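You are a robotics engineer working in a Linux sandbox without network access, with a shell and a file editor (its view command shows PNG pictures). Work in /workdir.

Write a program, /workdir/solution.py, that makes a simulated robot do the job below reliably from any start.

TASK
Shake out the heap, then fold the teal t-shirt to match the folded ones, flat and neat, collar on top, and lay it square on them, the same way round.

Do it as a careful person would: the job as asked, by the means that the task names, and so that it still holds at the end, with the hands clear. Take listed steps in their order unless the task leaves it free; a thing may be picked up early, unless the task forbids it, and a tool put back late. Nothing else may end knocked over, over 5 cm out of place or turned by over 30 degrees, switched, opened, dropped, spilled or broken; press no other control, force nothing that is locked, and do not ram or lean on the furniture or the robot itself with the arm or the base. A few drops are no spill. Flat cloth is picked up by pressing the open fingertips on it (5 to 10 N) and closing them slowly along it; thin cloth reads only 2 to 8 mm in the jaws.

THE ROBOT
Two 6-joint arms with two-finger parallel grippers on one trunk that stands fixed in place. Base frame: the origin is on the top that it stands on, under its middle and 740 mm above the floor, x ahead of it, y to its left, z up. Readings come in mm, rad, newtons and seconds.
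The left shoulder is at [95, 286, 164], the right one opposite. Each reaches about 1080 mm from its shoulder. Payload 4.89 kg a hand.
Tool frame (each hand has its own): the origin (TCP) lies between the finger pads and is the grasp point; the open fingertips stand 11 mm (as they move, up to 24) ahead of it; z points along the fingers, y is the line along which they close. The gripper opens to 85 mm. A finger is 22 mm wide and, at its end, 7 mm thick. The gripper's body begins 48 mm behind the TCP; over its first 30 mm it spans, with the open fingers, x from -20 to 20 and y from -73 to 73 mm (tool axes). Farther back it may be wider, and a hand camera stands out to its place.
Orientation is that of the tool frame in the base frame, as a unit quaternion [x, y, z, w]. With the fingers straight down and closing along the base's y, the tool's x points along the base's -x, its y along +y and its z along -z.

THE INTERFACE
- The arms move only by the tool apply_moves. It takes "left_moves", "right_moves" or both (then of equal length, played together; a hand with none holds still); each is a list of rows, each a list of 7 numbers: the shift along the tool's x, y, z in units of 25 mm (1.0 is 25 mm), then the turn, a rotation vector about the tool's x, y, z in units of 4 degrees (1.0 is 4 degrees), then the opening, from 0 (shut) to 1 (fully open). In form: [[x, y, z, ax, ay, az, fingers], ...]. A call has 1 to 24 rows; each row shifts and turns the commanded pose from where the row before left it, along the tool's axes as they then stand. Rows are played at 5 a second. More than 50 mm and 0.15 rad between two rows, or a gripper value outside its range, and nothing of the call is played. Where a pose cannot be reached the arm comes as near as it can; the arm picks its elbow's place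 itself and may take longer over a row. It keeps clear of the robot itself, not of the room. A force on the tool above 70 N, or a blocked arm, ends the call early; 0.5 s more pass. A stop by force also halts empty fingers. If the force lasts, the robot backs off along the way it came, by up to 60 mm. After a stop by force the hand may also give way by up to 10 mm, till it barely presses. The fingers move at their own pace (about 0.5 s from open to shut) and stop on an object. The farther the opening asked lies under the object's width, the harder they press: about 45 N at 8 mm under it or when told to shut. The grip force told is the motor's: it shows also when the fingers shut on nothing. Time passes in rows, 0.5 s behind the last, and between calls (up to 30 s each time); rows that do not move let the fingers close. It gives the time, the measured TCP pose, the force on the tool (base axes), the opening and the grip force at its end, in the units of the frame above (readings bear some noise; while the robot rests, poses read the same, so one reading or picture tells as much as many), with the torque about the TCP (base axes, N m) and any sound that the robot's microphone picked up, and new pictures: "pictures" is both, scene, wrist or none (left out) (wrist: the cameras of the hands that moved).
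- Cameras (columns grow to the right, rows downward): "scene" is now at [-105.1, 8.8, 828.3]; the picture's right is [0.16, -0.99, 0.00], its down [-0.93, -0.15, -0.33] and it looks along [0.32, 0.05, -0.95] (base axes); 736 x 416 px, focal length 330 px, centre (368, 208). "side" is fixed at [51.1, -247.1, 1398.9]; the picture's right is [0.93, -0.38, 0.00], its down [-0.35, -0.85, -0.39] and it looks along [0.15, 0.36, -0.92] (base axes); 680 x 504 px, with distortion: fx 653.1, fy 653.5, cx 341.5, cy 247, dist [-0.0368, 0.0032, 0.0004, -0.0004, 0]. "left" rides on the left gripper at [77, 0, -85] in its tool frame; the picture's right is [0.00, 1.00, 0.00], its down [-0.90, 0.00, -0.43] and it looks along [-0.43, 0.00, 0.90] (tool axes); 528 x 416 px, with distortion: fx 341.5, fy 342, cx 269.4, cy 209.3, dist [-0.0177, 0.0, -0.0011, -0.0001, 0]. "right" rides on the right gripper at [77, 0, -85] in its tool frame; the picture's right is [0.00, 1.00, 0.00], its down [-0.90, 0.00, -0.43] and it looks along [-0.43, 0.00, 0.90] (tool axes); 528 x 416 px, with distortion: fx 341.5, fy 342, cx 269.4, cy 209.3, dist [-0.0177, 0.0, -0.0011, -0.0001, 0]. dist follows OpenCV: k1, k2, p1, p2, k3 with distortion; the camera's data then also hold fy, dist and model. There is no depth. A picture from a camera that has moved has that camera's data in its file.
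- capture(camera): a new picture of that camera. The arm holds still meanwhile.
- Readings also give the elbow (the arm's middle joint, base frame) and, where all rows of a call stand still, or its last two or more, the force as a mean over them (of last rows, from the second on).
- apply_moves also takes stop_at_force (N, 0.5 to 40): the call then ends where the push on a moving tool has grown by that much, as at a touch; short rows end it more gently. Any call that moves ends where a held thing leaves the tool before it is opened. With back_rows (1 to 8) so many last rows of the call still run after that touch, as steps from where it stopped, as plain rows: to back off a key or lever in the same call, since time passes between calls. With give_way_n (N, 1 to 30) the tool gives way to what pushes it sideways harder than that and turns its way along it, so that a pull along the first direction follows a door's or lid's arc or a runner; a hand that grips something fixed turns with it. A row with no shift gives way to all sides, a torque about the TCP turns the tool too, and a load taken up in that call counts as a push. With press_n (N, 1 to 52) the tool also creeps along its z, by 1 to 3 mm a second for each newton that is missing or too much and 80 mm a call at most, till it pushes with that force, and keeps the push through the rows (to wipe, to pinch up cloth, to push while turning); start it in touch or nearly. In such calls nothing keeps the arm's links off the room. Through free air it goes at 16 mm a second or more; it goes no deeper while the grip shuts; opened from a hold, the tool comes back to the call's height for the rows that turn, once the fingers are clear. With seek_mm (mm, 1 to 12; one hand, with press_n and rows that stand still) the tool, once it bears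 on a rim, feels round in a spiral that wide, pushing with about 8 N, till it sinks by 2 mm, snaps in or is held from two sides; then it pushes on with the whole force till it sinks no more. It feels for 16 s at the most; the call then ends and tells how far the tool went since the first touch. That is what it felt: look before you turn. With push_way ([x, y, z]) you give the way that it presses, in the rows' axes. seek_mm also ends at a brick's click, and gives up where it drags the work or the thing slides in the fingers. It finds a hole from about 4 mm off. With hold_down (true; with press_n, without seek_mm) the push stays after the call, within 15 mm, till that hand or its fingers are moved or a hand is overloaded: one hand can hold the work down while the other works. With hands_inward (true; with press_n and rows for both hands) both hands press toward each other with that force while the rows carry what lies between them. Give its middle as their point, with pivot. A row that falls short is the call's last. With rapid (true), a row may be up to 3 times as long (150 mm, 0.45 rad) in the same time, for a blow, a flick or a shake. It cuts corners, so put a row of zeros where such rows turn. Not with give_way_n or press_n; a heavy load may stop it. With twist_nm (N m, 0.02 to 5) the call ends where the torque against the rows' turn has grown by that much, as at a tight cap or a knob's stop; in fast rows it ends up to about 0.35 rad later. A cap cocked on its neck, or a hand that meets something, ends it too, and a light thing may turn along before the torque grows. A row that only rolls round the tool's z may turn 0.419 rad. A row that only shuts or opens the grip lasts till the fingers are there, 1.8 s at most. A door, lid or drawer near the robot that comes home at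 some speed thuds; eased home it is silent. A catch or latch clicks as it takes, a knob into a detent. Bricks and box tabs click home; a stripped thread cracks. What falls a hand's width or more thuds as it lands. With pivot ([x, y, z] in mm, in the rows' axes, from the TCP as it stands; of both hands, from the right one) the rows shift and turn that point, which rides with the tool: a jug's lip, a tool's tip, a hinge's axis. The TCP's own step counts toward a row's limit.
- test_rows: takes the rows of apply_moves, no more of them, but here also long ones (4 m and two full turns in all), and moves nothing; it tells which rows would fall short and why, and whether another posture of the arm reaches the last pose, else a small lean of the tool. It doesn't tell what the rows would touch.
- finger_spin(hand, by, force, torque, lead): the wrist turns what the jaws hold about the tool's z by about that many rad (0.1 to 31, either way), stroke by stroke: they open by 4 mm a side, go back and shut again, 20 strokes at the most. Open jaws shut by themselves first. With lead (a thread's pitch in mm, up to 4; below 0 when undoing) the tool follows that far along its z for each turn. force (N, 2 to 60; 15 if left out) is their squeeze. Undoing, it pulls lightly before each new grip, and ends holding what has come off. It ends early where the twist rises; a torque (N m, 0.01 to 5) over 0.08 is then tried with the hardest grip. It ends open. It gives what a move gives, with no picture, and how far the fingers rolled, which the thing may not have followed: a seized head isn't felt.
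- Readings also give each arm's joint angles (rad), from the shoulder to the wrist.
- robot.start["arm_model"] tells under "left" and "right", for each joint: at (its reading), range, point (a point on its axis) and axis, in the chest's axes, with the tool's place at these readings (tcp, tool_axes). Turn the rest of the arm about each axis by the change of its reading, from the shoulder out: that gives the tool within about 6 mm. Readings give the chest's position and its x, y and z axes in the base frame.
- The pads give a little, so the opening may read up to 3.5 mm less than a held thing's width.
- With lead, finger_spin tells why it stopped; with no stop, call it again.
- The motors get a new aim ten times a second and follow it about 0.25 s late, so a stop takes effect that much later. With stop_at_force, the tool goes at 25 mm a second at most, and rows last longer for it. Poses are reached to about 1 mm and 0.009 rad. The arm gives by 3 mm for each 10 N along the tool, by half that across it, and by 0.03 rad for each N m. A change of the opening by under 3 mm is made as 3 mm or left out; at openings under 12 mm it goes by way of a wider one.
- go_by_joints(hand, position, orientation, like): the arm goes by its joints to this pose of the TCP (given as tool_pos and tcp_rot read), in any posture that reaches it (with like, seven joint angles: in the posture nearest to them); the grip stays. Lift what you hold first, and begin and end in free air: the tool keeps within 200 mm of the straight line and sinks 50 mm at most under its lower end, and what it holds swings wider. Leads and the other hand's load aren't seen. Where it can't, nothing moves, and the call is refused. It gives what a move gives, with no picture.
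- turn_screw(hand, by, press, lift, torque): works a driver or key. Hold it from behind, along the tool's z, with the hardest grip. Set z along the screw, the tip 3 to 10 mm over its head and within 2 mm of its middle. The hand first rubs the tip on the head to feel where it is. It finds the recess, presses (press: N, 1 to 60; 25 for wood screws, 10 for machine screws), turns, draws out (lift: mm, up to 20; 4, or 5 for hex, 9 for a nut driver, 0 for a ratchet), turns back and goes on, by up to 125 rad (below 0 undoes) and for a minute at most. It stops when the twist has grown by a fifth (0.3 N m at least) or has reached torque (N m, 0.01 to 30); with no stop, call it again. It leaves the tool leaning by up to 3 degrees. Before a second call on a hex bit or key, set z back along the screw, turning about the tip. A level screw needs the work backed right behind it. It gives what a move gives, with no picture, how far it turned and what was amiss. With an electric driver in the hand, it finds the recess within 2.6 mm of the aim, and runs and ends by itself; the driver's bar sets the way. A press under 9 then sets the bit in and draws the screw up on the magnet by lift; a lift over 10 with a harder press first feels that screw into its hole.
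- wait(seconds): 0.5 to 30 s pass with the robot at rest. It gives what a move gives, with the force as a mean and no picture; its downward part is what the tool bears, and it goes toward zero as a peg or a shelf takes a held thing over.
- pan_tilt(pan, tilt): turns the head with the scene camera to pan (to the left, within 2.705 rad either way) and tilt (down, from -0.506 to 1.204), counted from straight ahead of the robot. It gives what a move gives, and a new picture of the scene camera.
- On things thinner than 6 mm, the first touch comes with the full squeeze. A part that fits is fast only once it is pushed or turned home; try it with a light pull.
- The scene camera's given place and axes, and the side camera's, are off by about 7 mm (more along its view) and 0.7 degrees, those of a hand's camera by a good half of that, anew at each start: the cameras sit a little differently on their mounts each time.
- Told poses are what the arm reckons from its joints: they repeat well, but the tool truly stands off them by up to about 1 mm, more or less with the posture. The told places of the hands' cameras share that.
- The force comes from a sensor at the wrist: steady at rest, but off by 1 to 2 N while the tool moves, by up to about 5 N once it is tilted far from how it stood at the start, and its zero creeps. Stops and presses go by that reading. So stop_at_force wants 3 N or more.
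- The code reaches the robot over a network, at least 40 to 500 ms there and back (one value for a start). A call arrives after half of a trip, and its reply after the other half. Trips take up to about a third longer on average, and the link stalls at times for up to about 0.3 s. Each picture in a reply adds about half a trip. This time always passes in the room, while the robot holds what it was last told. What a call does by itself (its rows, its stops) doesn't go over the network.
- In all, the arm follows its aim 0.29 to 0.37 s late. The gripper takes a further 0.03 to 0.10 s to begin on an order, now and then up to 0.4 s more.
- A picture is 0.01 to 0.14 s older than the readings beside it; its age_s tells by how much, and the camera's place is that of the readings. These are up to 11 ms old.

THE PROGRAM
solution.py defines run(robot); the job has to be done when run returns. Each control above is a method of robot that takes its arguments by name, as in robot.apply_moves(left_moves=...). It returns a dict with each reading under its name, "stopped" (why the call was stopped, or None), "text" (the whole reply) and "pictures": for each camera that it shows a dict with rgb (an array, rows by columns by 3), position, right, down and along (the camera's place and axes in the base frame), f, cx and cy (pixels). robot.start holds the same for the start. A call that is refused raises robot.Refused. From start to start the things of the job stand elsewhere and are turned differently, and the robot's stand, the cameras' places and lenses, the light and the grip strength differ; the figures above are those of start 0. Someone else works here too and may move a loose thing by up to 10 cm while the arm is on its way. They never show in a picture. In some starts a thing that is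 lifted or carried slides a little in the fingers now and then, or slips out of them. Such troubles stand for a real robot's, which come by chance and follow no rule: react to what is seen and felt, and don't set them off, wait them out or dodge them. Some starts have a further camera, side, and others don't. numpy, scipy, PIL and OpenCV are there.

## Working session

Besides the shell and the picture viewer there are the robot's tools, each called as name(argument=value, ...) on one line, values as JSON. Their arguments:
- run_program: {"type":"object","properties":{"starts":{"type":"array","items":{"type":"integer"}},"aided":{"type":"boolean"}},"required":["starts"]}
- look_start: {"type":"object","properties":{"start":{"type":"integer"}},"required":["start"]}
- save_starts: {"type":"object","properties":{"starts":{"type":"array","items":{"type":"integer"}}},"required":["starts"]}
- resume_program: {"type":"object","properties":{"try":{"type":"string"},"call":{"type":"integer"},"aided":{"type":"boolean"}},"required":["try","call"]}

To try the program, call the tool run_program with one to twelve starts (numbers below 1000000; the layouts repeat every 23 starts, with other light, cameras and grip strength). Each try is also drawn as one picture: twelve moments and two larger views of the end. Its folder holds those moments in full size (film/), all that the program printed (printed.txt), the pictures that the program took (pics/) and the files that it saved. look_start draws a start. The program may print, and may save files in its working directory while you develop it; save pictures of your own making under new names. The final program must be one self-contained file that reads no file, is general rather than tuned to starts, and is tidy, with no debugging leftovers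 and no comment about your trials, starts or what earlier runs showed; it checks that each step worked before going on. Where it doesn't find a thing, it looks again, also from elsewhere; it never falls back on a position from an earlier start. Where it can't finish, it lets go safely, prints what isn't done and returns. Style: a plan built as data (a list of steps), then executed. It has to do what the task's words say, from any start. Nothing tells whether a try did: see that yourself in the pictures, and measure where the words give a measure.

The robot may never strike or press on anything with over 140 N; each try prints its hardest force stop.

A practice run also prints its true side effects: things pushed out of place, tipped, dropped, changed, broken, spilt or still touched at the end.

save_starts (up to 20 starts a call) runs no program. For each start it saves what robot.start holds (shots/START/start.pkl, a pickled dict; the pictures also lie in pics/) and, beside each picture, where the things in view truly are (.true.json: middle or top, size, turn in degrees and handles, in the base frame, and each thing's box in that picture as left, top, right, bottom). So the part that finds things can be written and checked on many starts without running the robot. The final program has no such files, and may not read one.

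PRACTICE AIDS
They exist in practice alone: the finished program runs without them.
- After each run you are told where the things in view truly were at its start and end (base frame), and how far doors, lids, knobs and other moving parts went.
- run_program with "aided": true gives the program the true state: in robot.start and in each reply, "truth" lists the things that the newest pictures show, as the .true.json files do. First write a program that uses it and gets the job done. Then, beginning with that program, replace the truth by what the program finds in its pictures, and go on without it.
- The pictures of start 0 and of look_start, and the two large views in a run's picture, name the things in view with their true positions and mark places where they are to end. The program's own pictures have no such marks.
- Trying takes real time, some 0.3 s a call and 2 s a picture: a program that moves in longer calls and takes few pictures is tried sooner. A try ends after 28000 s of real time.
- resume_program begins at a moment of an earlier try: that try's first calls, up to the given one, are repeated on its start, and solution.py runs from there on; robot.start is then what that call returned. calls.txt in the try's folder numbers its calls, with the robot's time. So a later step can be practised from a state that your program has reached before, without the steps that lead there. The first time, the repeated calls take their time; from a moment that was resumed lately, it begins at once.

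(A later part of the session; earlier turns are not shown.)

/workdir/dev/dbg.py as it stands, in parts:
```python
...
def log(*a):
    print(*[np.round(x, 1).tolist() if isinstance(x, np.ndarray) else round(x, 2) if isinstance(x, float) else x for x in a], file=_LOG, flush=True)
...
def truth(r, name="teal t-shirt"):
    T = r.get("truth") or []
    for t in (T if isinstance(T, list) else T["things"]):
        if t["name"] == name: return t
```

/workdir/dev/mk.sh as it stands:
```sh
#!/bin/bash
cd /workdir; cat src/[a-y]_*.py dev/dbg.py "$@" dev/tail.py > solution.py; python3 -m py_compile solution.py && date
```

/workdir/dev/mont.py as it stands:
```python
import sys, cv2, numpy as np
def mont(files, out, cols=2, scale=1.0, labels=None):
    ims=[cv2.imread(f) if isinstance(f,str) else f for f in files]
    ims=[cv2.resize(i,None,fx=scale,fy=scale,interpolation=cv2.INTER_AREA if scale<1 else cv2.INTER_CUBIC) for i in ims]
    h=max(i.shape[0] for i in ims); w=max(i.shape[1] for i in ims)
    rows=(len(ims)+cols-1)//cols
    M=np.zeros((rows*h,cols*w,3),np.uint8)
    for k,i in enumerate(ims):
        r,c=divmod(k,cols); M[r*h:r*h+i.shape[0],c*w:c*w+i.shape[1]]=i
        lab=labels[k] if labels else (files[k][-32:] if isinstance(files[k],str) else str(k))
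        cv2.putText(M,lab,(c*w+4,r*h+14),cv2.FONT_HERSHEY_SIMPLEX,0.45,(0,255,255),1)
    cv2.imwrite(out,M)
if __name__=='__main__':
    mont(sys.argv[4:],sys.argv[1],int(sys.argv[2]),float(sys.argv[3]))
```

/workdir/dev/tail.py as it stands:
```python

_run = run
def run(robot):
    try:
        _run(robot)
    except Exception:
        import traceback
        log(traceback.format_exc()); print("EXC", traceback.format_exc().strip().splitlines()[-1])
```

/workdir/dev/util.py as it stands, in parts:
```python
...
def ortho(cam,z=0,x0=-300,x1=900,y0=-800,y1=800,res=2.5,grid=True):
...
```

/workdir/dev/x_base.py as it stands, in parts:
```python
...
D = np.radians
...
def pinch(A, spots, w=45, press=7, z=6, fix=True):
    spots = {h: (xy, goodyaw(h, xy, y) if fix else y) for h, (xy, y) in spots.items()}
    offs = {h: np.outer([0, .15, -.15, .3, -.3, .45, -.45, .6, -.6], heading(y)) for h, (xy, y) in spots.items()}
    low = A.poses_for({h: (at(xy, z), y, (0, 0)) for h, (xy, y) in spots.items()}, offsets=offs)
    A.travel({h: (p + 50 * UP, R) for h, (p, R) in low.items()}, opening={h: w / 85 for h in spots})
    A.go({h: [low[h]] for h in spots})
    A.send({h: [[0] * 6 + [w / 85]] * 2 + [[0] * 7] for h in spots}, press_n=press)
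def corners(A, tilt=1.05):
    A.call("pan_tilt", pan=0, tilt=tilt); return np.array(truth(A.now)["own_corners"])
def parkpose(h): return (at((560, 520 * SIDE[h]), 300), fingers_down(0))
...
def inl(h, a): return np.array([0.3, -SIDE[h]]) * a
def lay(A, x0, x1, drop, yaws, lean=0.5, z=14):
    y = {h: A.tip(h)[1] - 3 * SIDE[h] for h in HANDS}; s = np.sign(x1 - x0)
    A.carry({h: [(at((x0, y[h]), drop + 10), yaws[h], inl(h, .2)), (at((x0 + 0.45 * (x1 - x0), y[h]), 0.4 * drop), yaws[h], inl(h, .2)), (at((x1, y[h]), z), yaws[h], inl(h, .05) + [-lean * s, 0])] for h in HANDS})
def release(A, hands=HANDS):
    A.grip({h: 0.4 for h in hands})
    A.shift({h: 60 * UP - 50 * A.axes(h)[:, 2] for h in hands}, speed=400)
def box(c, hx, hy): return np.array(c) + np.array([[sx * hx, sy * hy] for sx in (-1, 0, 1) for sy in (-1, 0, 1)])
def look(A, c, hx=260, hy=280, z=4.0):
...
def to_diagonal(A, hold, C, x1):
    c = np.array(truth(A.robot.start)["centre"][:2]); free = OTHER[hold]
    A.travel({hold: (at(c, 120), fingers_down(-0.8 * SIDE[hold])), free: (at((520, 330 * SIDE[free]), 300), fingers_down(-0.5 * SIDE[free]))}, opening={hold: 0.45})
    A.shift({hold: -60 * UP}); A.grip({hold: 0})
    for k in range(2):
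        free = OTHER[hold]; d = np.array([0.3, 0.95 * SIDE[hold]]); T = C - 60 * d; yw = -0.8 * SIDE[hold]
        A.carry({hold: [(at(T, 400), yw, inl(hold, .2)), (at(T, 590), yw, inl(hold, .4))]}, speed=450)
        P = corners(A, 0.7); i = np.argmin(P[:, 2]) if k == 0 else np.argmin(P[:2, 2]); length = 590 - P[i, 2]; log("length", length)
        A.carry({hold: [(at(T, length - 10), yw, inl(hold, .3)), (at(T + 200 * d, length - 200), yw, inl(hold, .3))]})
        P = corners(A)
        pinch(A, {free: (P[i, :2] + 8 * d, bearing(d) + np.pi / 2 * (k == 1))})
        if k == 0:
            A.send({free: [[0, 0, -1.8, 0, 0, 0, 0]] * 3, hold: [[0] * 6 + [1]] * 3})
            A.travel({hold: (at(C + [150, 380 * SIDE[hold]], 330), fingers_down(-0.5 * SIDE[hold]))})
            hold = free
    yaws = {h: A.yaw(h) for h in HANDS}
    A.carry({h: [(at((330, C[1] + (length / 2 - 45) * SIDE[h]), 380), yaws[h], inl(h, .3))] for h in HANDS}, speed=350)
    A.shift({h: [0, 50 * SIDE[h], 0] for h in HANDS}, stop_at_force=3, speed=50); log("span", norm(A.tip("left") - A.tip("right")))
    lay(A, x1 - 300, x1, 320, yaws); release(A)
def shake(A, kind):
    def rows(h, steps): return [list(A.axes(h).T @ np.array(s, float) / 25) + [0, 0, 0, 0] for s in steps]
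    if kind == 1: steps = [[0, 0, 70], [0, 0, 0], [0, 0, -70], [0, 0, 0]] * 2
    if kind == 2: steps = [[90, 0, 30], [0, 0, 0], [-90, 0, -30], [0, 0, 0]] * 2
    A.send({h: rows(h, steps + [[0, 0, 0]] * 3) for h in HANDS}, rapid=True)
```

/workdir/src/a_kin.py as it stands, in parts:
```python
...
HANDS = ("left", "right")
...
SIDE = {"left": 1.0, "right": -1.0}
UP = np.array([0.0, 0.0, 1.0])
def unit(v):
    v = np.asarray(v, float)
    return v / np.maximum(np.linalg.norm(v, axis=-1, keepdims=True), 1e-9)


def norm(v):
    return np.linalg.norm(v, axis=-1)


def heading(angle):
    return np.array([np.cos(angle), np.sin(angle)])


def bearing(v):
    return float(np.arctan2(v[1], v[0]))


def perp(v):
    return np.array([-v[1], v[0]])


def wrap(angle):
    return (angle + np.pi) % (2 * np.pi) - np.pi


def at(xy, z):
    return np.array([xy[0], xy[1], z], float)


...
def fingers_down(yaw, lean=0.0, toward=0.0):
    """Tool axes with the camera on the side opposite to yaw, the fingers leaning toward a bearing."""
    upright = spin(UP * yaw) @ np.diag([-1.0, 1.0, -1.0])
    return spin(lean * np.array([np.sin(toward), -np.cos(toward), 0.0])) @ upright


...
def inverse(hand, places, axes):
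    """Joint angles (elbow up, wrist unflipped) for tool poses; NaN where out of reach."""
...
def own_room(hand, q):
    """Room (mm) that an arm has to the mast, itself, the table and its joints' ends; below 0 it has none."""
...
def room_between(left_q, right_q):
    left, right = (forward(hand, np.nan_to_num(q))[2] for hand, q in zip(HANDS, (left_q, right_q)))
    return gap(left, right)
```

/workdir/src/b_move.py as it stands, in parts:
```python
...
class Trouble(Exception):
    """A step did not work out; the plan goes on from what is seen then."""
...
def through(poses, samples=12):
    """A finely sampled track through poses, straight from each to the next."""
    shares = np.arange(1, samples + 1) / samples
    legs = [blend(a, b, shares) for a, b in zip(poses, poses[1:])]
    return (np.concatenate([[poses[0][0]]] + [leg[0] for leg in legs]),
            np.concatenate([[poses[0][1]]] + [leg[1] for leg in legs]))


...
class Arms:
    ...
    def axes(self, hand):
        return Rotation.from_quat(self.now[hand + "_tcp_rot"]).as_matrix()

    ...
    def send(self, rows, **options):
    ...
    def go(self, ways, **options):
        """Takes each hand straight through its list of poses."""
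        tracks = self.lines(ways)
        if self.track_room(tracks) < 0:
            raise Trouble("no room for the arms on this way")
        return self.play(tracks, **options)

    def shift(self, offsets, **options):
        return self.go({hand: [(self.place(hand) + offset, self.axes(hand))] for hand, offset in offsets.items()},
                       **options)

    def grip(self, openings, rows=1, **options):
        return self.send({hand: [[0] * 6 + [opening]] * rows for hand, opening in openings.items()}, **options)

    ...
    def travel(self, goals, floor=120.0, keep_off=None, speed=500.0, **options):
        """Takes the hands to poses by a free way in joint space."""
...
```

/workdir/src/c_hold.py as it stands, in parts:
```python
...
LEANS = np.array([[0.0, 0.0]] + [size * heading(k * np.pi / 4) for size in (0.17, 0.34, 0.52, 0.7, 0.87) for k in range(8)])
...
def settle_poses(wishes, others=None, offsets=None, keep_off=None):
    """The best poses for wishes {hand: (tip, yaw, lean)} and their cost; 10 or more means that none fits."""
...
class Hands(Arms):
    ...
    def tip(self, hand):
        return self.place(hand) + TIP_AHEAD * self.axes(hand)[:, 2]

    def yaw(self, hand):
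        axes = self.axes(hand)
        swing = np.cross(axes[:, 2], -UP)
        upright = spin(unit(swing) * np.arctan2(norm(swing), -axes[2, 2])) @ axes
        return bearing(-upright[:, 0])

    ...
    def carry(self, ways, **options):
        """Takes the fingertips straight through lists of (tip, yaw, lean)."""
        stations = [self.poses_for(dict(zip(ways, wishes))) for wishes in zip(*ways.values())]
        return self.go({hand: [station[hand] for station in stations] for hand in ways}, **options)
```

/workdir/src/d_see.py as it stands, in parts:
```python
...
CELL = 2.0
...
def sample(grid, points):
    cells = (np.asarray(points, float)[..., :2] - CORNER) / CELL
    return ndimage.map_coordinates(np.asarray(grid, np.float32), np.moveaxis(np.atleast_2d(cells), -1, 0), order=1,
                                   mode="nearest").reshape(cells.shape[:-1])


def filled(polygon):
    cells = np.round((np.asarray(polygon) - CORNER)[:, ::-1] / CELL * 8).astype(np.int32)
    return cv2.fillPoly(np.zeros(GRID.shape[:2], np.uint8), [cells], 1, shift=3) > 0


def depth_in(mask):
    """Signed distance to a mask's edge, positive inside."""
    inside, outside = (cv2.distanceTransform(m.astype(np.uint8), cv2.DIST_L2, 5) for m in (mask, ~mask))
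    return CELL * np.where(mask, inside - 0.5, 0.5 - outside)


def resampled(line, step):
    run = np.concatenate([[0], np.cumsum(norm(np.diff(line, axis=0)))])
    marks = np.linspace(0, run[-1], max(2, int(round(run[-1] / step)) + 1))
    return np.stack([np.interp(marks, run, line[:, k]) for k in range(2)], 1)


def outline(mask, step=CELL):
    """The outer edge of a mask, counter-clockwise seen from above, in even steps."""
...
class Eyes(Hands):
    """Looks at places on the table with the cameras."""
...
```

resume_program(try="009_start20", call=36, aided=true)

```text
start 20: the program ran to its end; ended at 78 s after 5 calls; force stops 0; side effects: none; picture: runs/011_start20/film.png
truly, at the start (base frame, mm): teal t-shirt middle [268.0, -6.0, 30.0], its own corners (two of the hem, then the upper outer ends) [[190.0, 14.0, 2.0], [257.0, -34.0, 5.0], [257.0, -91.0, 1.0], [212.0, 83.0, 1.0]], the middle of its top edge [367.0, -29.0, 9.0], 18% lying open; folded teal t-shirt middle [370.0, 362.0, 40.0], turned 115.0 degrees; folded teal t-shirt middle [362.0, 353.0, 19.0], turned 112.0 degrees; shirt display board middle [366.0, 357.0, 5.0], turned 113.0 degrees
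truly, at the end (base frame, mm): teal t-shirt middle [403.0, -36.0, 3.0], its own corners (two of the hem, then the upper outer ends) [[153.0, -176.0, 5.0], [160.0, 140.0, 11.0], [499.0, 188.0, 19.0], [494.0, -298.0, 14.0]], the middle of its top edge [607.0, -54.0, -16.0], 92% lying open; folded teal t-shirt middle [370.0, 362.0, 40.0], turned 115.0 degrees; folded teal t-shirt middle [362.0, 353.0, 19.0], turned 112.0 degrees; shirt display board middle [366.0, 357.0, 5.0], turned 113.0 degrees
```

```bash
cd /workdir; ls runs | tail -3; cat runs/01[01]*/log.txt | cut -c1-200; python3 dev/oshow.py 2 0.8 100,700,-400,300 '01[01]_*:1-9'
```

```text
009_start43
010_start37
011_start20
#1 t=75.2 real=315 cpu=0.6 apply_moves  travel<look<look | l [502, 471, 300] F[0.4, 0.1, -0.1] w85.1 | r [408, -63, 508] F[0.3, 0.6, -0.9] w85.1
#2 t=75.2 real=316 cpu=0.6 capture right view<look<look
     truth [[167.0, -196.0, 2.0], [176.0, 128.0, 10.0], [549.0, 207.0, 11.0], [522.0, -302.0, 10.0]] neck [622.0, -50.0, 2.0] open 0.94 top 22.0
area 155392.0
#1 t=78.1 real=373 cpu=0.8 apply_moves  travel<look<look | l [500, 470, 301] F[-0.7, 0.0, 0.1] w85.2 | r [408, -61, 507] F[0.5, 0.2, -0.9] w85.2
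#2 t=78.1 real=374 cpu=0.8 capture right view<look<look
     truth [[153.0, -176.0, 5.0], [160.0, 140.0, 11.0], [499.0, 188.0, 19.0], [494.0, -298.0, 14.0]] neck [607.0, -54.0, -16.0] open 0.92 top 21.0
area 152344.0
```

View /workdir/dev/a.png

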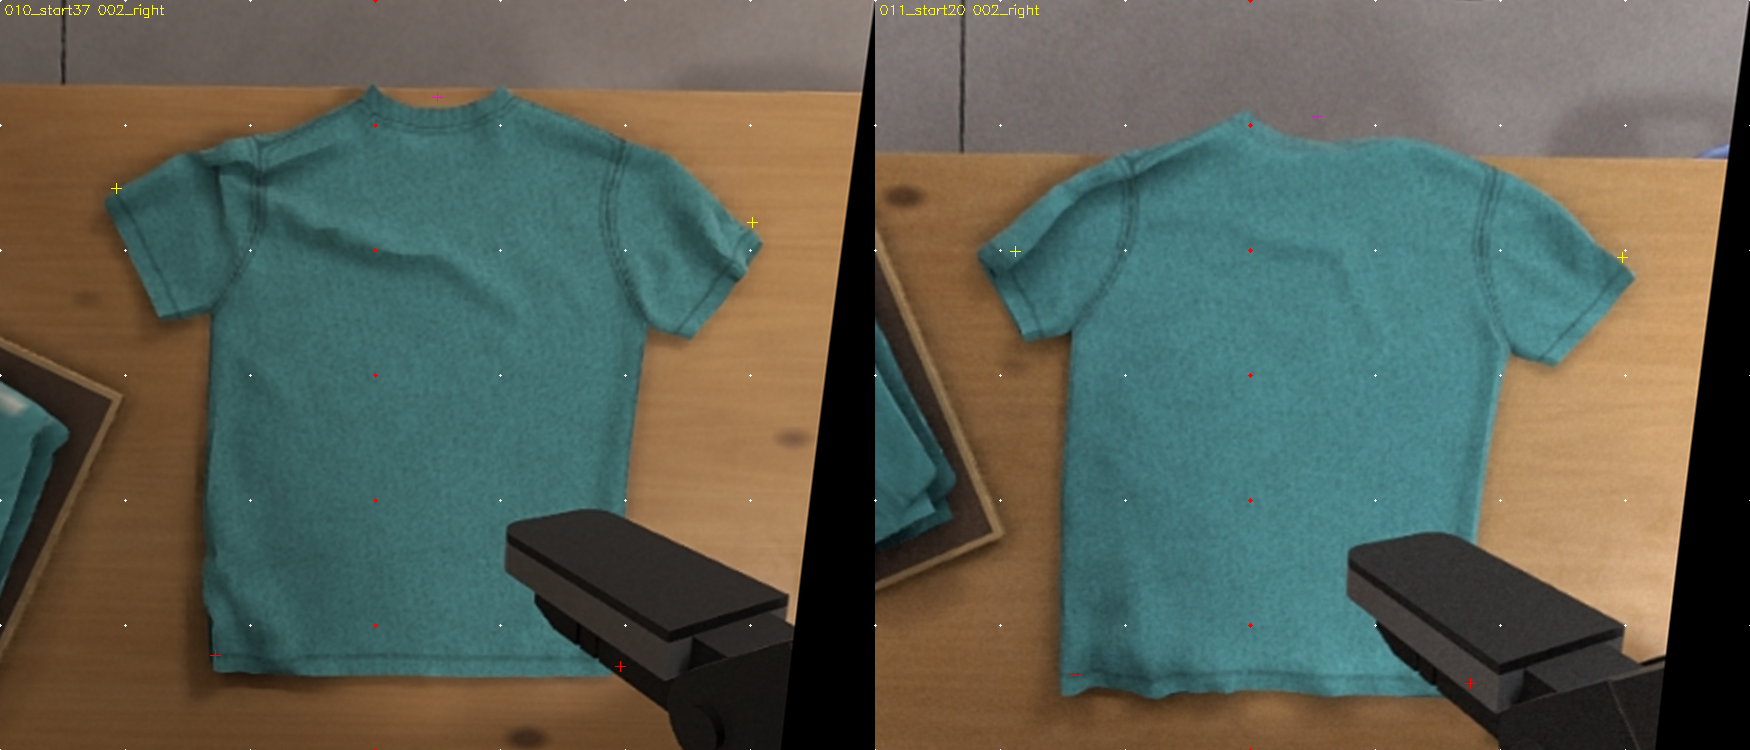

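```bash
cd /workdir && cat > src/e_shape.py <<'E'


# ---------------------------------------------------------------- the shirt's shape

# Half of the flat shirt's edge as (along, across) in mm, from the back of the neck to the hem.
HALF_EDGE = np.array([[218, 0], [222, 30], [234, 52], [214, 100], [194, 147], [174, 190], [122, 262],
                      [42, 213], [48, 173], [-100, 166], [-234, 164], [-234, 0]], float)
EDGE = np.vstack([HALF_EDGE, HALF_EDGE[-2:0:-1] * [1, -1]])


class Frame:
    """A place and a direction on the table; its points are (along, across)."""

    def __init__(self, origin, angle):
        self.origin, self.angle = np.asarray(origin, float)[:2], float(angle)
        self.axes = np.array([heading(angle), perp(heading(angle))])

    def __call__(self, points):
        return self.origin + np.asarray(points, float) @ self.axes

    def local(self, points):
        return (np.asarray(points, float)[..., :2] - self.origin) @ self.axes.T


def fit_edge(depth, model, frame, scale=8.0):
    """The frame near the given one that puts the model's points on a mask's edge, and their misses."""
    def misses(guess):
        return sample(depth, Frame(guess[:2], guess[2] / 200)(model))

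    best = optimize.least_squares(misses, [*frame.origin, 200 * frame.angle], loss="cauchy", f_scale=scale,
                                  diff_step=None, x_scale=10.0, max_nfev=40)
    return Frame(best.x[:2], best.x[2] / 200), best.fun
E
cat > src/f_plan.py <<'E'


# ---------------------------------------------------------------- planning what the hands do together

PINCH_LEANS = np.array([0.0, 0.15, -0.15, 0.3, -0.3, 0.45, -0.45, 0.6, -0.6])


def plan_ways(ways, keep_off=None, hands=None):
    """Shares out ways, each a pinch and the stations after it as (tip, yaw, lean), among the hands.

    Returns the cost and the poses for each hand, in the order of the ways."""
    best = (np.inf, None)
    for order in [hands] if hands else itertools.permutations(HANDS, len(ways)):
        for flips in itertools.product((0.0, np.pi), repeat=len(ways)):
            total, poses = 0.0, {hand: [] for hand in order}
            for k, wishes in enumerate(zip(*ways)):
                wishes = {hand: (tip, yaw + flip, lean) for hand, flip, (tip, yaw, lean) in zip(order, flips, wishes)}
                offsets = {hand: LEANS if k else np.outer(PINCH_LEANS, heading(wish[1])) for hand, wish in wishes.items()}
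                station, cost = settle_poses(wishes, None, offsets, keep_off)
                total += cost
                if cost >= 10 or total >= best[0]:
                    break
                for hand in order:
                    poses[hand].append(station[hand])
            else:
                q = {hand: inverse(hand, *through([(stops[0][0] + 50 * UP, stops[0][1])] + stops, 5))
                     for hand, stops in poses.items()}
                room = min(own_room(hand, track).min() for hand, track in q.items())
                if len(q) == 2:
                    room = min(room, room_between(q["left"], q["right"]).min())
                total += sum(0.02 * np.abs(track[:, 5]).max() for track in q.values())
                if room > 3 and total < best[0] and all(np.abs(np.diff(track, axis=0)).max() < 2 for track in q.values()):
                    best = (total, poses)
    return best
E
cat > dev/x_fold.py <<'E'
BODY = np.vstack([resampled(np.array([[30, 171], [-234, 164], [-234, -164], [30, -171.]]), 12),
                  resampled(np.vstack([HALF_EDGE[4:0:-1], HALF_EDGE[:5] * [1, -1]]), 12)])
def take(A, ways, w=42, press=7, hands=None):
    cost, poses = plan_ways(ways, hands=hands); log("cost", cost, poses and list(poses))
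    if poses is None: raise Trouble("no plan")
    goals = {h: parkpose(h) for h in HANDS}; goals.update({h: (p[0][0] + 50 * UP, p[0][1]) for h, p in poses.items()})
    A.travel(goals, opening={h: w / 85 for h in poses})
    A.go({h: [p[0]] for h, p in poses.items()})
    A.send({h: [[0] * 6 + [w / 85]] * 2 + [[0] * 7] for h in poses}, press_n=press)
    return {h: p[1:] for h, p in poses.items()}
def over(start, end, yaw, z1, lean, hs=0.36, z0=6):
    d = unit(end - start); L = norm(end - start)
    return [(at(start, z0), yaw, (0, 0))] + [(at(start + d * L * u, z), yaw, -d * lean * l) for u, z, l in
            ((0.17, 0.7 * hs * L + 6, -0.2), (0.5, hs * L + 6, 0.2), (0.8, 0.6 * hs * L + z1, 0.7), (1.0, z1, 1.0))]
def letgo(A, hands, d, rel, w=0.4):
    if rel == 0:
        A.grip({h: w for h in hands})
        A.shift({h: 30 * UP - 40 * A.axes(h)[:, 2] for h in hands}, speed=300)
    else:
        A.shift({h: at(d * 24, 0) for h in hands}, opening={h: w for h in hands}, speed=50); A.shift({h: 70 * UP for h in hands})
def side_fold(A, F, L, sg, rel, half=104):
    P = F.local(L) * [1, sg]
    hem = P[np.argmax(P @ [-1, 1])]; edge = P[(abs(P[:, 0] - hem[0] - 25) < 12) & (P[:, 1] > 0), 1].mean()
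    ax = unit([-0.52, 0.85]); S = P[(P[:, 0] > -20) & (P[:, 1] > 0)]; end = S[S @ ax > (S @ ax).max() - 18].mean(0)
    grips = [end - [0, 14], np.array([hem[0] + 22, edge - 8])]; log("grips", grips)
    short = 8 if rel == 0 else 16
    ways = [over(F(g * [1, sg]), F([g[0], sg * (2 * half - g[1] + short)]), F.angle, 16 if rel == 0 else 12, 0.6 if rel == 0 else 0.0) for g in grips]
    poses = take(A, ways); A.go(poses, speed=140); letgo(A, poses, -sg * F.axes[1], rel)
def half_fold(A, F, L, rel):
    P = F.local(L); top = P[:, 0].max(); ways = []
    for sg in (1, -1):
        Q = P * [1, sg]; side = Q[(Q[:, 1] > 0) & (abs(Q[:, 0] + 190) < 25), 1].mean(); hem = Q[(abs(Q[:, 1] - side + 30) < 12) & (Q[:, 0] < 0), 0].mean()
        g = np.array([hem + 9, sg * (side - 24)]); log("hem", g, top)
        ways.append(over(F(g), F([top - 35, g[1]]), F.angle + np.pi / 2, 26 if rel == 0 else 22, 0.6 if rel == 0 else 0.0))
    poses = take(A, ways); A.go(poses, speed=160); letgo(A, poses, F.axes[0], rel)
def transfer(A, F, L, G, two, rel, w=60):
    P = F.local(L); mid = (P[:, 1].max() + P[:, 1].min()) / 2; ways = []
    turn = wrap(G.angle - F.angle); M = Frame(G.origin, G.angle)
    for s in ((80, -80) if two else (0,)):
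        fold = P[(abs(P[:, 1] - mid - s) < 15) & (P[:, 0] < 110), 0].mean(); g = F([fold + 14, mid + s]); y0 = F.angle + np.pi / 2; y1 = y0 + turn; d = G.axes[0]
        lean = 0.6 if rel == 0 else 0.0; e = 122 - (8 if rel == 0 else 16)
        ways.append([(at(g, 22), y0, (0, 0)), (at(g + 60 * F.axes[0], 170), y0, (0, 0)), (at(g + 110 * F.axes[0], 340), y0, (0, 0)),
                     (at(G([-150, s]), 330), y1, (0, 0)), (at(G([-120, s]), 280), y1, (0, 0)), (at(G([-30, s]), 190), y1, -d * lean * 0.3), (at(G([60, s]), 110), y1, -d * lean * 0.7), (at(G([e, s]), 68), y1, -d * lean)])
    poses = take(A, ways, w=w)
    A.go({h: p[:3] for h, p in poses.items()}, speed=180); corners(A, 0.85)
    A.go({h: p[3:] for h, p in poses.items()}, speed=120); letgo(A, poses, G.axes[0], rel, 0.6)
def fold_all(A, c, rel, two, pile):
    v, m = look(A, c); F, miss = fit_edge(depth_in(m), BODY, Frame(c, 0)); log("fit", F.origin, F.angle, np.abs(miss).mean())
    side_fold(A, F, outline(m), -1, rel)
    side_fold(A, F, outline(m), 1, rel)
    v, m = look(A, F.origin, 260, 180, 8)
    half_fold(A, F, outline(m), rel)
    v, m = look(A, F([117, 0]), 160, 160, 12)
    transfer(A, F, outline(m), pile, two, rel)
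    look(A, pile.origin, 170, 170, 65)
def true_pile(robot):
    import json
    t = [t for t in json.load(open(f"/workdir/shots/{START % 23}/pics/000_scene.true.json"))["things"] if t["name"].startswith("folded")]
    return t
E
python3 - <<'E'
import json
out={}
for n in range(23):
    T={}
    for c in ['scene','side','left','right']:
        try: th=json.load(open(f'/workdir/shots/{n}/pics/000_{c}.true.json'))['things']
        except: continue
        for t in th:
            if t['name'].startswith('folded') and t['centre'][2]>30: T=t
    out[n]=(T['centre'][0],T['centre'][1],T['yaw']) if T else None
print(out)
s=open('/workdir/dev/x_fold.py').read()
s=s[:s.index('def true_pile')]+f'PILES = {out}\ndef true_pile():\n    x, y, yaw = PILES[START % 23]; return Frame((x, y), D(yaw - 90))\n'
open('/workdir/dev/x_fold.py','w').write(s)
s=open('/workdir/dev/x_base.py').read()
s=s.replace("for sx in (-1, 0, 1) for sy in (-1, 0, 1)])","for sx in (-1, -.5, 0, .5, 1) for sy in (-1, -.5, 0, .5, 1) if max(abs(sx), abs(sy)) == 1 and (sx > -.4 or abs(sy) < 1 or hy < 200)])")
s=s.replace("""    A.carry({h: [(at((330, C[1] + (length / 2 - 45) * SIDE[h]), 380), yaws[h], inl(h, .3))] for h in HANDS}, speed=350)
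    A.shift({h: [0, 50 * SIDE[h], 0] for h in HANDS}, stop_at_force=3, speed=50); log("span", norm(A.tip("left") - A.tip("right")))
""","""    A.carry({h: [(at((330, C[1] + 190 * SIDE[h]), 380), yaws[h], inl(h, .3))] for h in HANDS}, speed=350)
""")
open('/workdir/dev/x_base.py','w').write(s)
E
cat > dev/e8.py <<'E'
def run(robot):
    k = [11, 12, 14, 37, 4, 20, 34, 35, 60, 57, 58, 43].index(START)
    rel = k % 2; two = (k // 2) % 2; log("variant", rel, two)
    A = Eyes(robot); C = np.array([350., -60.])
    to_diagonal(A, "left", C, 520)
    v, m = look(A, (360, -60), 220, 260); L = outline(m); N = np.array(truth(A.now)["neck"][:2]); i = np.argmin(norm(L - N)); n = len(L)
    S = []
    for sg in (1, -1):
        j = i + sg * int(180 / CELL); t = unit(L[(j + 8) % n] - L[(j - 8) % n]); S.append((L[j % n] + 8 * perp(t), bearing(t)))
    S.sort(key=lambda s: -s[0][1]); log("spots", S)
    pinch(A, dict(zip(HANDS, S)), w=42)
    sep = A.tip("left") - A.tip("right"); turn = np.pi / 2 - bearing(sep); yaws = {h: A.yaw(h) + turn for h in HANDS}; half = norm(sep) / 2
    yaws = {h: np.pi / 2 * np.sign(np.sin(yaws[h])) for h in HANDS}
    A.carry({h: [(A.tip(h) + 150 * UP, A.yaw(h), inl(h, .1)), (at((330, -60 + (half - 15) * SIDE[h]), 500), yaws[h], inl(h, .3))] for h in HANDS}, speed=350)
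    shake(A, 2)
    A.shift({h: [0, 40 * SIDE[h], 0] for h in HANDS}, stop_at_force=3, speed=40); log("span", 2 * half, norm(A.tip("left") - A.tip("right")))
    x1 = {11: 545, 12: 575, 14: 570, 4: 555, 20: 530}[START % 23]
    lay(A, x1 - 420, x1, 440, yaws); release(A)
    fold_all(A, (x1 - 178, -60), rel, two, true_pile())
E
cat > /tmp/e8m.py <<'E'
def look(A, c, hx=260, hy=280, z=4.0):
    A.look(box(c, hx, hy), z); F = Frame((x1 - 178, -60), 0)
    return None, filled(F(EDGE if hy > 200 else [[234, 107], [-234, 107], [-234, -107], [234, -107]] if hx > 200 else [[234, 107], [0, 107], [0, -107], [234, -107]]))
def run(robot):
    global START, x1
    for START, x1 in {11: 545, 12: 575, 14: 570, 4: 555, 20: 530}.items():
      for rel in (0, 1):
        try: fold_all(Eyes(robot), (x1 - 178, -60), rel, rel, true_pile()); print(START, rel, "ok")
        except Trouble as e: print(START, rel, e)
E
dev/mk.sh dev/x_base.py dev/x_fold.py /tmp/e8m.py && python3 dev/mock.py 14 | cut -c1-150; grep cost /tmp/mock/log.txt | head -20
```

```text
{0: (539.0, 343.0, 25.0), 1: (312.0, 255.0, 102.0), 2: (428.0, 330.0, 32.0), 3: (432.0, 304.0, 36.0), 4: (279.0, 285.0, 88.0), 5: (193.0, 215.0, 87.0), 6: (168.0, -214.0, -101.0), 7: (459.0, 195.0, 27.0), 8: (516.0, 322.0, 38.0), 9: (521.0, 280.0, 58.0), 10: (334.0, 252.0, 72.0), 11: (391.0, 395.0, 98.0), 12: None, 13: (359.0, 317.0, 79.0), 14: (311.0, 369.0, 66.0), 15: (435.0, 225.0, 52.0), 16: (356.0, 333.0, 96.0), 17: (433.0, 185.0, 43.0), 18: (310.0, 472.0, 111.0), 19: (483.0, 198.0, 49.0), 20: (370.0, 362.0, 115.0), 21: (345.0, 370.0, 66.0), 22: (182.0, -212.0, -98.0)}
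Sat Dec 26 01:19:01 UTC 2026
11 0 ok
11 1 no room for the arms on this way
EXC TypeError: cannot unpack non-iterable NoneType object
Traceback (most recent call last):
  File "/workdir/solution.py", line 816, in run
    _run(robot)
    ~~~~^^^^^^^
  File "/workdir/solution.py", line 810, in run
    try: fold_all(Eyes(robot), (x1 - 178, -60), rel, rel, true_pile()); print(START, rel, "ok")
                                                          ~~~~~~~~~^^
  File "/workdir/solution.py", line 802, in true_pile
    x, y, yaw = PILES[START % 23]; return Frame((x, y), D(yaw - 90))
    ^^^^^^^^^
TypeError: cannot unpack non-iterable NoneType object


cost 0.06 ['right', 'left']
cost 0.06 ['right', 'left']
cost 0.2 ['left', 'right']
cost 0.04 ['left']
cost 0.05 ['right', 'left']
cost 0.06 ['left', 'right']
cost 0.2 ['left', 'right']
cost 0.59 ['left', 'right']
```

```bash
cd /workdir && sed -i 's/12: None/12: (320.0, 317.0, 77.0)/' dev/x_fold.py && sed -i 's/except Trouble as e: print(START, rel, e)/except Trouble as e: import traceback; print(START, rel, e, [f.name+str(f.lineno) for f in traceback.extract_tb(e.__traceback__)])/' /tmp/e8m.py && dev/mk.sh dev/x_base.py dev/x_fold.py /tmp/e8m.py && python3 dev/mock.py 14 | cut -c1-150 | head -12
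```

```text
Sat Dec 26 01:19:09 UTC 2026
11 0 ok
11 1 no room for the arms on this way ['run810', 'fold_all798', 'transfer790', 'letgo764', 'shift296', 'go292']
12 0 no room for the arms on this way ['run810', 'fold_all798', 'transfer789', 'go292']
12 1 ok
14 0 no room for the arms on this way ['run810', 'fold_all798', 'transfer789', 'go292']
14 1 ok
4 0 no room for the arms on this way ['run810', 'fold_all798', 'transfer789', 'go292']
4 1 ok
20 0 ok
20 1 no room for the arms on this way ['run810', 'fold_all798', 'transfer790', 'letgo764', 'shift296', 'go292']
#310 t=538.0 real=10 cpu=10.7 apply_moves  travel<look<look | l [419, -81, 467] F[0.0, 0.0, 0.0] w85.0 | r [500, -470, 300] F[0.0, 0.0, 0.0] w85.0
#311 t=538.0 real=10 cpu=10.7 capture left view<look<look
```

```bash
cd /workdir && python3 - <<'E'
s=open('src/f_plan.py').read()
s=s.replace("""                station, cost = settle_poses(wishes, None, offsets, keep_off)""","""                station, cost = settle_poses(wishes, idle, offsets, keep_off)""")
s=s.replace("""    best = (np.inf, None)
""","""    best = (np.inf, None)
    idle = {hand: inverse(hand, *ASIDE[hand])[0] for hand in HANDS}
""")
s=s.replace("""                if len(q) == 2:
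                    room = min(room, room_between(q["left"], q["right"]).min())
""","""                room = min(room, room_between(*(q.get(hand, idle[hand]) for hand in HANDS)).min())
""")
s=s.replace("""PINCH_LEANS =""","""ASIDE = {hand: (at((230, 770 * SIDE[hand]), 330), fingers_down(0.9 * SIDE[hand])) for hand in HANDS}
PINCH_LEANS =""")
open('src/f_plan.py','w').write(s)
s=open('dev/x_fold.py').read()
s=s.replace("goals = {h: parkpose(h) for h in HANDS}; goals","goals = dict(ASIDE); goals")
a=s.index("def letgo"); b=s.index("def side_fold")
s=s[:a]+'''def leave(way, d, rel):
    tip, yaw, lean = way[-1]
    if rel == 0: return way + [(tip + at(d * 2, 0), yaw, lean), (tip + at(d * 25, 65), yaw, lean)]
    return way + [(tip + at(d * 24, 0), yaw, lean), (tip + at(d * 24, 70), yaw, lean)]
def letgo(A, poses, rel, w=0.4):
    A.go({h: [p[-2]] for h, p in poses.items()}, opening={h: w for h in poses}, speed=50)
    A.go({h: [p[-1]] for h, p in poses.items()})
'''+s[b:]
s=s.replace("poses = take(A, ways); A.go(poses, speed=140); letgo(A, poses, -sg * F.axes[1], rel)","poses = take(A, [leave(w, -sg * F.axes[1], rel) for w in ways]); A.go({h: p[:-2] for h, p in poses.items()}, speed=140); letgo(A, poses, rel)")
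s=s.replace("poses = take(A, ways); A.go(poses, speed=160); letgo(A, poses, F.axes[0], rel)","poses = take(A, [leave(w, F.axes[0], rel) for w in ways]); A.go({h: p[:-2] for h, p in poses.items()}, speed=160); letgo(A, poses, rel)")
s=s.replace("poses = take(A, ways, w=w)","poses = take(A, [leave(y, G.axes[0], rel) for y in ways], w=w)").replace("A.go({h: p[3:] for h, p in poses.items()}, speed=120); letgo(A, poses, G.axes[0], rel, 0.6)","A.go({h: p[3:-2] for h, p in poses.items()}, speed=120); letgo(A, poses, rel, 0.6)")
open('dev/x_fold.py','w').write(s)
E
sed -i 's/for rel in (0, 1):/for rel, two in ((0, 0), (0, 1), (1, 0), (1, 1)):/; s/rel, rel, true/rel, two, true/' /tmp/e8m.py; dev/mk.sh dev/x_base.py dev/x_fold.py /tmp/e8m.py && python3 dev/mock.py 14 | cut -c1-150 | head -20
```

```text
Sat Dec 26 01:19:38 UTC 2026
11 0 ok
11 0 ok
11 1 ok
11 1 ok
12 0 ok
12 0 ok
12 1 ok
12 1 ok
14 0 ok
14 0 ok
14 1 ok
14 1 ok
4 0 ok
4 0 ok
4 1 ok
4 1 ok
20 0 ok
20 0 ok
20 1 ok
EXC ValueError: cannot convert float NaN to integer
```

```bash
cd /workdir && tail -22 /tmp/mock/log.txt | grep -v '^ *[~^]' | cut -c1-160
```

```text
    _run(robot)
  File "/workdir/solution.py", line 812, in run
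    try: fold_all(Eyes(robot), (x1 - 178, -60), rel, two, true_pile()); print(START, rel, "ok")
  File "/workdir/solution.py", line 794, in fold_all
    v, m = look(A, c); F, miss = fit_edge(depth_in(m), BODY, Frame(c, 0)); log("fit", F.origin, F.angle, np.abs(miss).mean())
  File "/workdir/solution.py", line 806, in look
    A.look(box(c, hx, hy), z); F = Frame((x1 - 178, -60), 0)
  File "/workdir/solution.py", line 590, in look
    return self.view(hand, height)
  File "/workdir/solution.py", line 547, in view
    return View(camera, robot_cover(self, name, camera), height)
  File "/workdir/solution.py", line 508, in robot_cover
    balls = np.linspace(start, end, int(norm(end - start) / 12) + 2)
ValueError: cannot convert float NaN to integer
```

```bash
cd /workdir && dev/mk.sh dev/x_base.py dev/x_fold.py dev/e8.py
```

```text
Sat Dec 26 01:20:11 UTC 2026
```

run_program(starts=[11,12,14,37,4,20,34,35,60,57,58,43], aided=true)

```text
start 11: the program ran to its end; ended at 151 s after 70 calls; force stops 0; side effects: none; picture: runs/012_start11/film.png
truly, at the start (base frame, mm): teal t-shirt middle [256.0, 0.0, 30.0], its own corners (two of the hem, then the upper outer ends) [[185.0, 40.0, 2.0], [237.0, -25.0, 5.0], [222.0, -80.0, 1.0], [224.0, 101.0, 1.0]], the middle of its top edge [345.0, -49.0, 9.0], 18% lying open; folded teal t-shirt middle [391.0, 395.0, 40.0], turned 98.0 degrees; folded teal t-shirt middle [379.0, 385.0, 19.0], turned 95.0 degrees; shirt display board middle [386.0, 392.0, 5.0], turned 97.0 degrees
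truly, at the end (base frame, mm): teal t-shirt middle [253.0, 315.0, 38.0], its own corners (two of the hem, then the upper outer ends) [[295.0, 258.0, 65.0], [399.0, 281.0, 31.0], [186.0, 209.0, 1.0], [190.0, 365.0, 3.0]], the middle of its top edge [315.0, 229.0, 14.0], 24% lying open; folded teal t-shirt middle [391.0, 395.0, 40.0], turned 98.0 degrees

start 12: the program ran to its end; ended at 154 s after 69 calls; force stops 0; side effects: none; picture: runs/012_start12/film.png
truly, at the start (base frame, mm): teal t-shirt middle [372.0, -120.0, 30.0], its own corners (two of the hem, then the upper outer ends) [[292.0, -129.0, 2.0], [372.0, -151.0, 5.0], [392.0, -204.0, 1.0], [288.0, -57.0, 1.0]], the middle of its top edge [473.0, -107.0, 9.0], 18% lying open
truly, at the end (base frame, mm): teal t-shirt middle [318.0, 334.0, 72.0], its own corners (two of the hem, then the upper outer ends) [[331.0, 285.0, 105.0], [316.0, 383.0, 62.0], [270.0, 352.0, 54.0], [177.0, 303.0, 17.0]], the middle of its top edge [252.0, 375.0, 58.0], 23% lying open

start 14: the program ran to its end; ended at 142 s after 70 calls; force stops 0; side effects: none; picture: runs/012_start14/film.png
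truly, at the start (base frame, mm): teal t-shirt middle [288.0, -47.0, 30.0], its own corners (two of the hem, then the upper outer ends) [[209.0, -37.0, 2.0], [281.0, -77.0, 5.0], [287.0, -134.0, 1.0], [222.0, 34.0, 1.0]], the middle of its top edge [390.0, -59.0, 9.0], 18% lying open; folded teal t-shirt middle [311.0, 369.0, 40.0], turned 66.0 degrees; folded teal t-shirt middle [301.0, 365.0, 19.0], turned 64.0 degrees; shirt display board middle [305.0, 369.0, 5.0], turned 65.0 degrees
truly, at the end (base frame, mm): teal t-shirt middle [266.0, 438.0, 68.0], its own corners (two of the hem, then the upper outer ends) [[258.0, 356.0, 60.0], [245.0, 446.0, 58.0], [240.0, 382.0, 78.0], [277.0, 376.0, 76.0]], the middle of its top edge [235.0, 415.0, 54.0], 21% lying open

start 37: the program ran to its end; ended at 153 s after 69 calls; force stops 0; side effects: none; picture: runs/012_start37/film.png
truly, at the start (base frame, mm): teal t-shirt middle [288.0, -47.0, 30.0], its own corners (two of the hem, then the upper outer ends) [[209.0, -37.0, 2.0], [281.0, -77.0, 5.0], [287.0, -134.0, 1.0], [222.0, 34.0, 1.0]], the middle of its top edge [390.0, -59.0, 9.0], 18% lying open; folded teal t-shirt middle [311.0, 369.0, 40.0], turned 66.0 degrees; folded teal t-shirt middle [301.0, 365.0, 19.0], turned 64.0 degrees; shirt display board middle [305.0, 369.0, 5.0], turned 65.0 degrees
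truly, at the end (base frame, mm): teal t-shirt middle [243.0, 413.0, 85.0], its own corners (two of the hem, then the upper outer ends) [[330.0, 294.0, 61.0], [279.0, 477.0, 53.0], [233.0, 440.0, 60.0], [244.0, 412.0, 70.0]], the middle of its top edge [238.0, 360.0, 52.0], 16% lying open

start 4: the program ran to its end; ended at 95 s after 42 calls; force stops 0; side effects: none; picture: runs/012_start4/film.png
truly, at the start (base frame, mm): teal t-shirt middle [288.0, -119.0, 30.0], its own corners (two of the hem, then the upper outer ends) [[207.0, -111.0, 2.0], [281.0, -150.0, 5.0], [289.0, -206.0, 1.0], [219.0, -40.0, 1.0]], the middle of its top edge [389.0, -128.0, 9.0], 18% lying open; folded teal t-shirt middle [279.0, 285.0, 40.0], turned 88.0 degrees
truly, at the end (base frame, mm): teal t-shirt middle [468.0, -11.0, 15.0], its own corners (two of the hem, then the upper outer ends) [[319.0, -168.0, 14.0], [306.0, 100.0, 2.0], [456.0, 120.0, 3.0], [545.0, 56.0, 29.0]], the middle of its top edge [431.0, -88.0, 16.0], 35% lying open; folded teal t-shirt middle [279.0, 285.0, 40.0], turned 88.0 degrees; folded teal t-shirt middle [270.0, 284.0, 19.0], turned 85.0 degrees; shirt display board middle [274.0, 282.0, 5.0], turned 86.0 degrees
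EXC <run_path>.Trouble: no plan

start 20: the program ran to its end; ended at 147 s after 68 calls; force stops 0; side effects: none; picture: runs/012_start20/film.png
truly, at the start (base frame, mm): teal t-shirt middle [268.0, -6.0, 30.0], its own corners (two of the hem, then the upper outer ends) [[190.0, 14.0, 2.0], [257.0, -34.0, 5.0], [257.0, -91.0, 1.0], [212.0, 83.0, 1.0]], the middle of its top edge [367.0, -29.0, 9.0], 18% lying open; folded teal t-shirt middle [370.0, 362.0, 40.0], turned 115.0 degrees; folded teal t-shirt middle [362.0, 353.0, 19.0], turned 112.0 degrees; shirt display board middle [366.0, 357.0, 5.0], turned 113.0 degrees
truly, at the end (base frame, mm): teal t-shirt middle [333.0, 349.0, 69.0], its own corners (two of the hem, then the upper outer ends) [[269.0, 281.0, 60.0], [268.0, 348.0, 60.0], [203.0, 379.0, 17.0], [286.0, 220.0, 22.0]], the middle of its top edge [285.0, 308.0, 52.0], 26% lying open

start 34: the program ran to its end; ended at 156 s after 69 calls; force stops 0; side effects: none; picture: runs/012_start34/film.png
truly, at the start (base frame, mm): teal t-shirt middle [256.0, 0.0, 30.0], its own corners (two of the hem, then the upper outer ends) [[185.0, 40.0, 2.0], [237.0, -25.0, 5.0], [222.0, -79.0, 1.0], [224.0, 101.0, 1.0]], the middle of its top edge [345.0, -48.0, 9.0], 18% lying open; folded teal t-shirt middle [391.0, 396.0, 40.0], turned 98.0 degrees; folded teal t-shirt middle [379.0, 385.0, 19.0], turned 95.0 degrees; shirt display board middle [386.0, 392.0, 5.0], turned 97.0 degrees
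truly, at the end (base frame, mm): teal t-shirt middle [440.0, 401.0, 70.0], its own corners (two of the hem, then the upper outer ends) [[378.0, 454.0, 52.0], [335.0, 472.0, 52.0], [413.0, 442.0, 77.0], [362.0, 300.0, 60.0]], the middle of its top edge [494.0, 324.0, 52.0], 29% lying open

start 35: the program ran to its end; ended at 170 s after 69 calls; force stops 0; side effects: none; picture: runs/012_start35/film.png
truly, at the start (base frame, mm): teal t-shirt middle [372.0, -120.0, 30.0], its own corners (two of the hem, then the upper outer ends) [[292.0, -129.0, 2.0], [372.0, -151.0, 5.0], [392.0, -204.0, 1.0], [288.0, -57.0, 1.0]], the middle of its top edge [473.0, -107.0, 9.0], 18% lying open; folded teal t-shirt middle [320.0, 317.0, 40.0], turned 77.0 degrees; folded teal t-shirt middle [310.0, 319.0, 19.0], turned 75.0 degrees; shirt display board middle [314.0, 315.0, 5.0], turned 76.0 degrees
truly, at the end (base frame, mm): teal t-shirt middle [342.0, 300.0, 64.0], its own corners (two of the hem, then the upper outer ends) [[239.0, 260.0, 57.0], [278.0, 384.0, 57.0], [382.0, 401.0, 62.0], [317.0, 206.0, 56.0]], the middle of its top edge [232.0, 326.0, 54.0], 28% lying open

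start 60: the program ran to its end; ended at 159 s after 69 calls; force stops 0; side effects: none; picture: runs/012_start60/film.png
truly, at the start (base frame, mm): teal t-shirt middle [288.0, -47.0, 30.0], its own corners (two of the hem, then the upper outer ends) [[209.0, -37.0, 2.0], [281.0, -77.0, 5.0], [287.0, -134.0, 1.0], [222.0, 34.0, 1.0]], the middle of its top edge [390.0, -59.0, 9.0], 18% lying open; folded teal t-shirt middle [311.0, 369.0, 40.0], turned 66.0 degrees; folded teal t-shirt middle [301.0, 365.0, 19.0], turned 64.0 degrees; shirt display board middle [305.0, 369.0, 5.0], turned 65.0 degrees
truly, at the end (base frame, mm): teal t-shirt middle [279.0, 384.0, 71.0], its own corners (two of the hem, then the upper outer ends) [[239.0, 414.0, 52.0], [264.0, 466.0, 52.0], [187.0, 481.0, 8.0], [257.0, 338.0, 80.0]], the middle of its top edge [250.0, 376.0, 88.0], 25% lying open

start 57: the program ran to its end; ended at 137 s after 70 calls; force stops 0; side effects: none; picture: runs/012_start57/film.png
truly, at the start (base frame, mm): teal t-shirt middle [256.0, 0.0, 30.0], its own corners (two of the hem, then the upper outer ends) [[185.0, 40.0, 2.0], [237.0, -25.0, 5.0], [222.0, -80.0, 1.0], [224.0, 101.0, 1.0]], the middle of its top edge [345.0, -49.0, 9.0], 18% lying open; folded teal t-shirt middle [391.0, 395.0, 40.0], turned 98.0 degrees; folded teal t-shirt middle [379.0, 385.0, 19.0], turned 95.0 degrees; shirt display board middle [386.0, 392.0, 5.0], turned 97.0 degrees
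truly, at the end (base frame, mm): teal t-shirt middle [480.0, -72.0, 10.0], its own corners (two of the hem, then the upper outer ends) [[579.0, -217.0, 15.0], [604.0, 26.0, 13.0], [458.0, -4.0, 20.0], [469.0, -262.0, 9.0]], the middle of its top edge [586.0, -49.0, 2.0], 39% lying open

start 58: the program ran to its end; ended at 144 s after 70 calls; force stops 1, the hardest at 70 N; side effects: none; picture: runs/012_start58/film.png
truly, at the start (base frame, mm): teal t-shirt middle [372.0, -120.0, 30.0], its own corners (two of the hem, then the upper outer ends) [[292.0, -129.0, 2.0], [372.0, -151.0, 5.0], [392.0, -204.0, 1.0], [288.0, -57.0, 1.0]], the middle of its top edge [473.0, -107.0, 9.0], 18% lying open; folded teal t-shirt middle [320.0, 317.0, 40.0], turned 77.0 degrees; folded teal t-shirt middle [310.0, 319.0, 19.0], turned 75.0 degrees; shirt display board middle [314.0, 315.0, 5.0], turned 76.0 degrees
truly, at the end (base frame, mm): teal t-shirt middle [318.0, 299.0, 55.0], its own corners (two of the hem, then the upper outer ends) [[251.0, 200.0, 31.0], [308.0, 421.0, 52.0], [284.0, 458.0, 1.0], [287.0, 289.0, 64.0]], the middle of its top edge [261.0, 288.0, 52.0], 36% lying open

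start 43: the program ran to its end; ended at 161 s after 69 calls; force stops 1, the hardest at 80 N; side effects: none; picture: runs/012_start43/film.png
truly, at the start (base frame, mm): teal t-shirt middle [268.0, -6.0, 30.0], its own corners (two of the hem, then the upper outer ends) [[190.0, 14.0, 2.0], [257.0, -34.0, 5.0], [257.0, -91.0, 1.0], [212.0, 83.0, 1.0]], the middle of its top edge [367.0, -29.0, 9.0], 18% lying open; folded teal t-shirt middle [370.0, 362.0, 40.0], turned 115.0 degrees; folded teal t-shirt middle [363.0, 353.0, 19.0], turned 112.0 degrees; shirt display board middle [366.0, 357.0, 5.0], turned 113.0 degrees
truly, at the end (base frame, mm): teal t-shirt middle [288.0, 322.0, 52.0], its own corners (two of the hem, then the upper outer ends) [[326.0, 226.0, 35.0], [282.0, 445.0, 54.0], [288.0, 379.0, 51.0], [162.0, 190.0, 1.0]], the middle of its top edge [387.0, 255.0, 49.0], 30% lying open; folded teal t-shirt middle [370.0, 362.0, 40.0], turned 115.0 degrees; folded teal t-shirt middle [363.0, 353.0, 19.0], turned 112.0 degrees; shirt display board middle [366.0, 357.0, 5.0], turned 113.0 degrees
```

```bash
cd /workdir && cat > dev/wshow.py <<'E'
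import sys,glob,pickle,cv2,re,os
sys.path.insert(0,'/workdir/dev')
from mont import mont; from util import *
# usage: wshow.py cols res half picks run...   picks: indices into the wrist pictures; centred on the true shirt
cols,res,half=int(sys.argv[1]),float(sys.argv[2]),float(sys.argv[3]); picks=[int(k) for k in sys.argv[4].split(',')]; ims=[];labs=[]
for run in sys.argv[5:]:
    for d in sorted(glob.glob('/workdir/runs/'+run)):
        fs=sorted(glob.glob(d+'/p[0-9]*_left.pkl')+glob.glob(d+'/p[0-9]*_right.pkl'))
        for k in picks:
            if k>=len(fs) or -k>len(fs): ims.append(np.zeros((10,10,3),np.uint8)); labs.append(''); continue
            p=pickle.load(open(fs[k],'rb')); T=p['state'].get('truth') or []
            t=[t for t in (T if isinstance(T,list) else T['things']) if t['name']=='teal t-shirt']
            c=t[0]['centre'] if t else p.get('target',[350,0,5])
            im=ortho(p,c[2],c[0]-half,c[0]+half,c[1]-half,c[1]+half,res)
            if t:
                for j,P in enumerate(t[0]['own_corners']+[t[0]['neck']]):
                    cv2.drawMarker(im,(int((c[1]+half-P[1])/res),int((c[0]+half-P[0])/res)),[(0,0,255),(0,0,255),(0,255,255),(0,255,255),(255,0,255)][j],cv2.MARKER_CROSS,8,1)
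            ims.append(im); labs.append(os.path.basename(d)[4:]+' '+os.path.basename(fs[k])[1:4]+(f" z{t[0]['top_z']:.0f} o{t[0]['lies_open']}" if t else ''))
mont(ims,'/workdir/dev/a.png',cols,1,labs)
E
python3 dev/wshow.py 6 1.85 285 1,2,3 $(for s in 11 12 14 37 4 20 34 35 60 57 58 43; do echo "012_start$s"; done)
```

```text
(no output)
```

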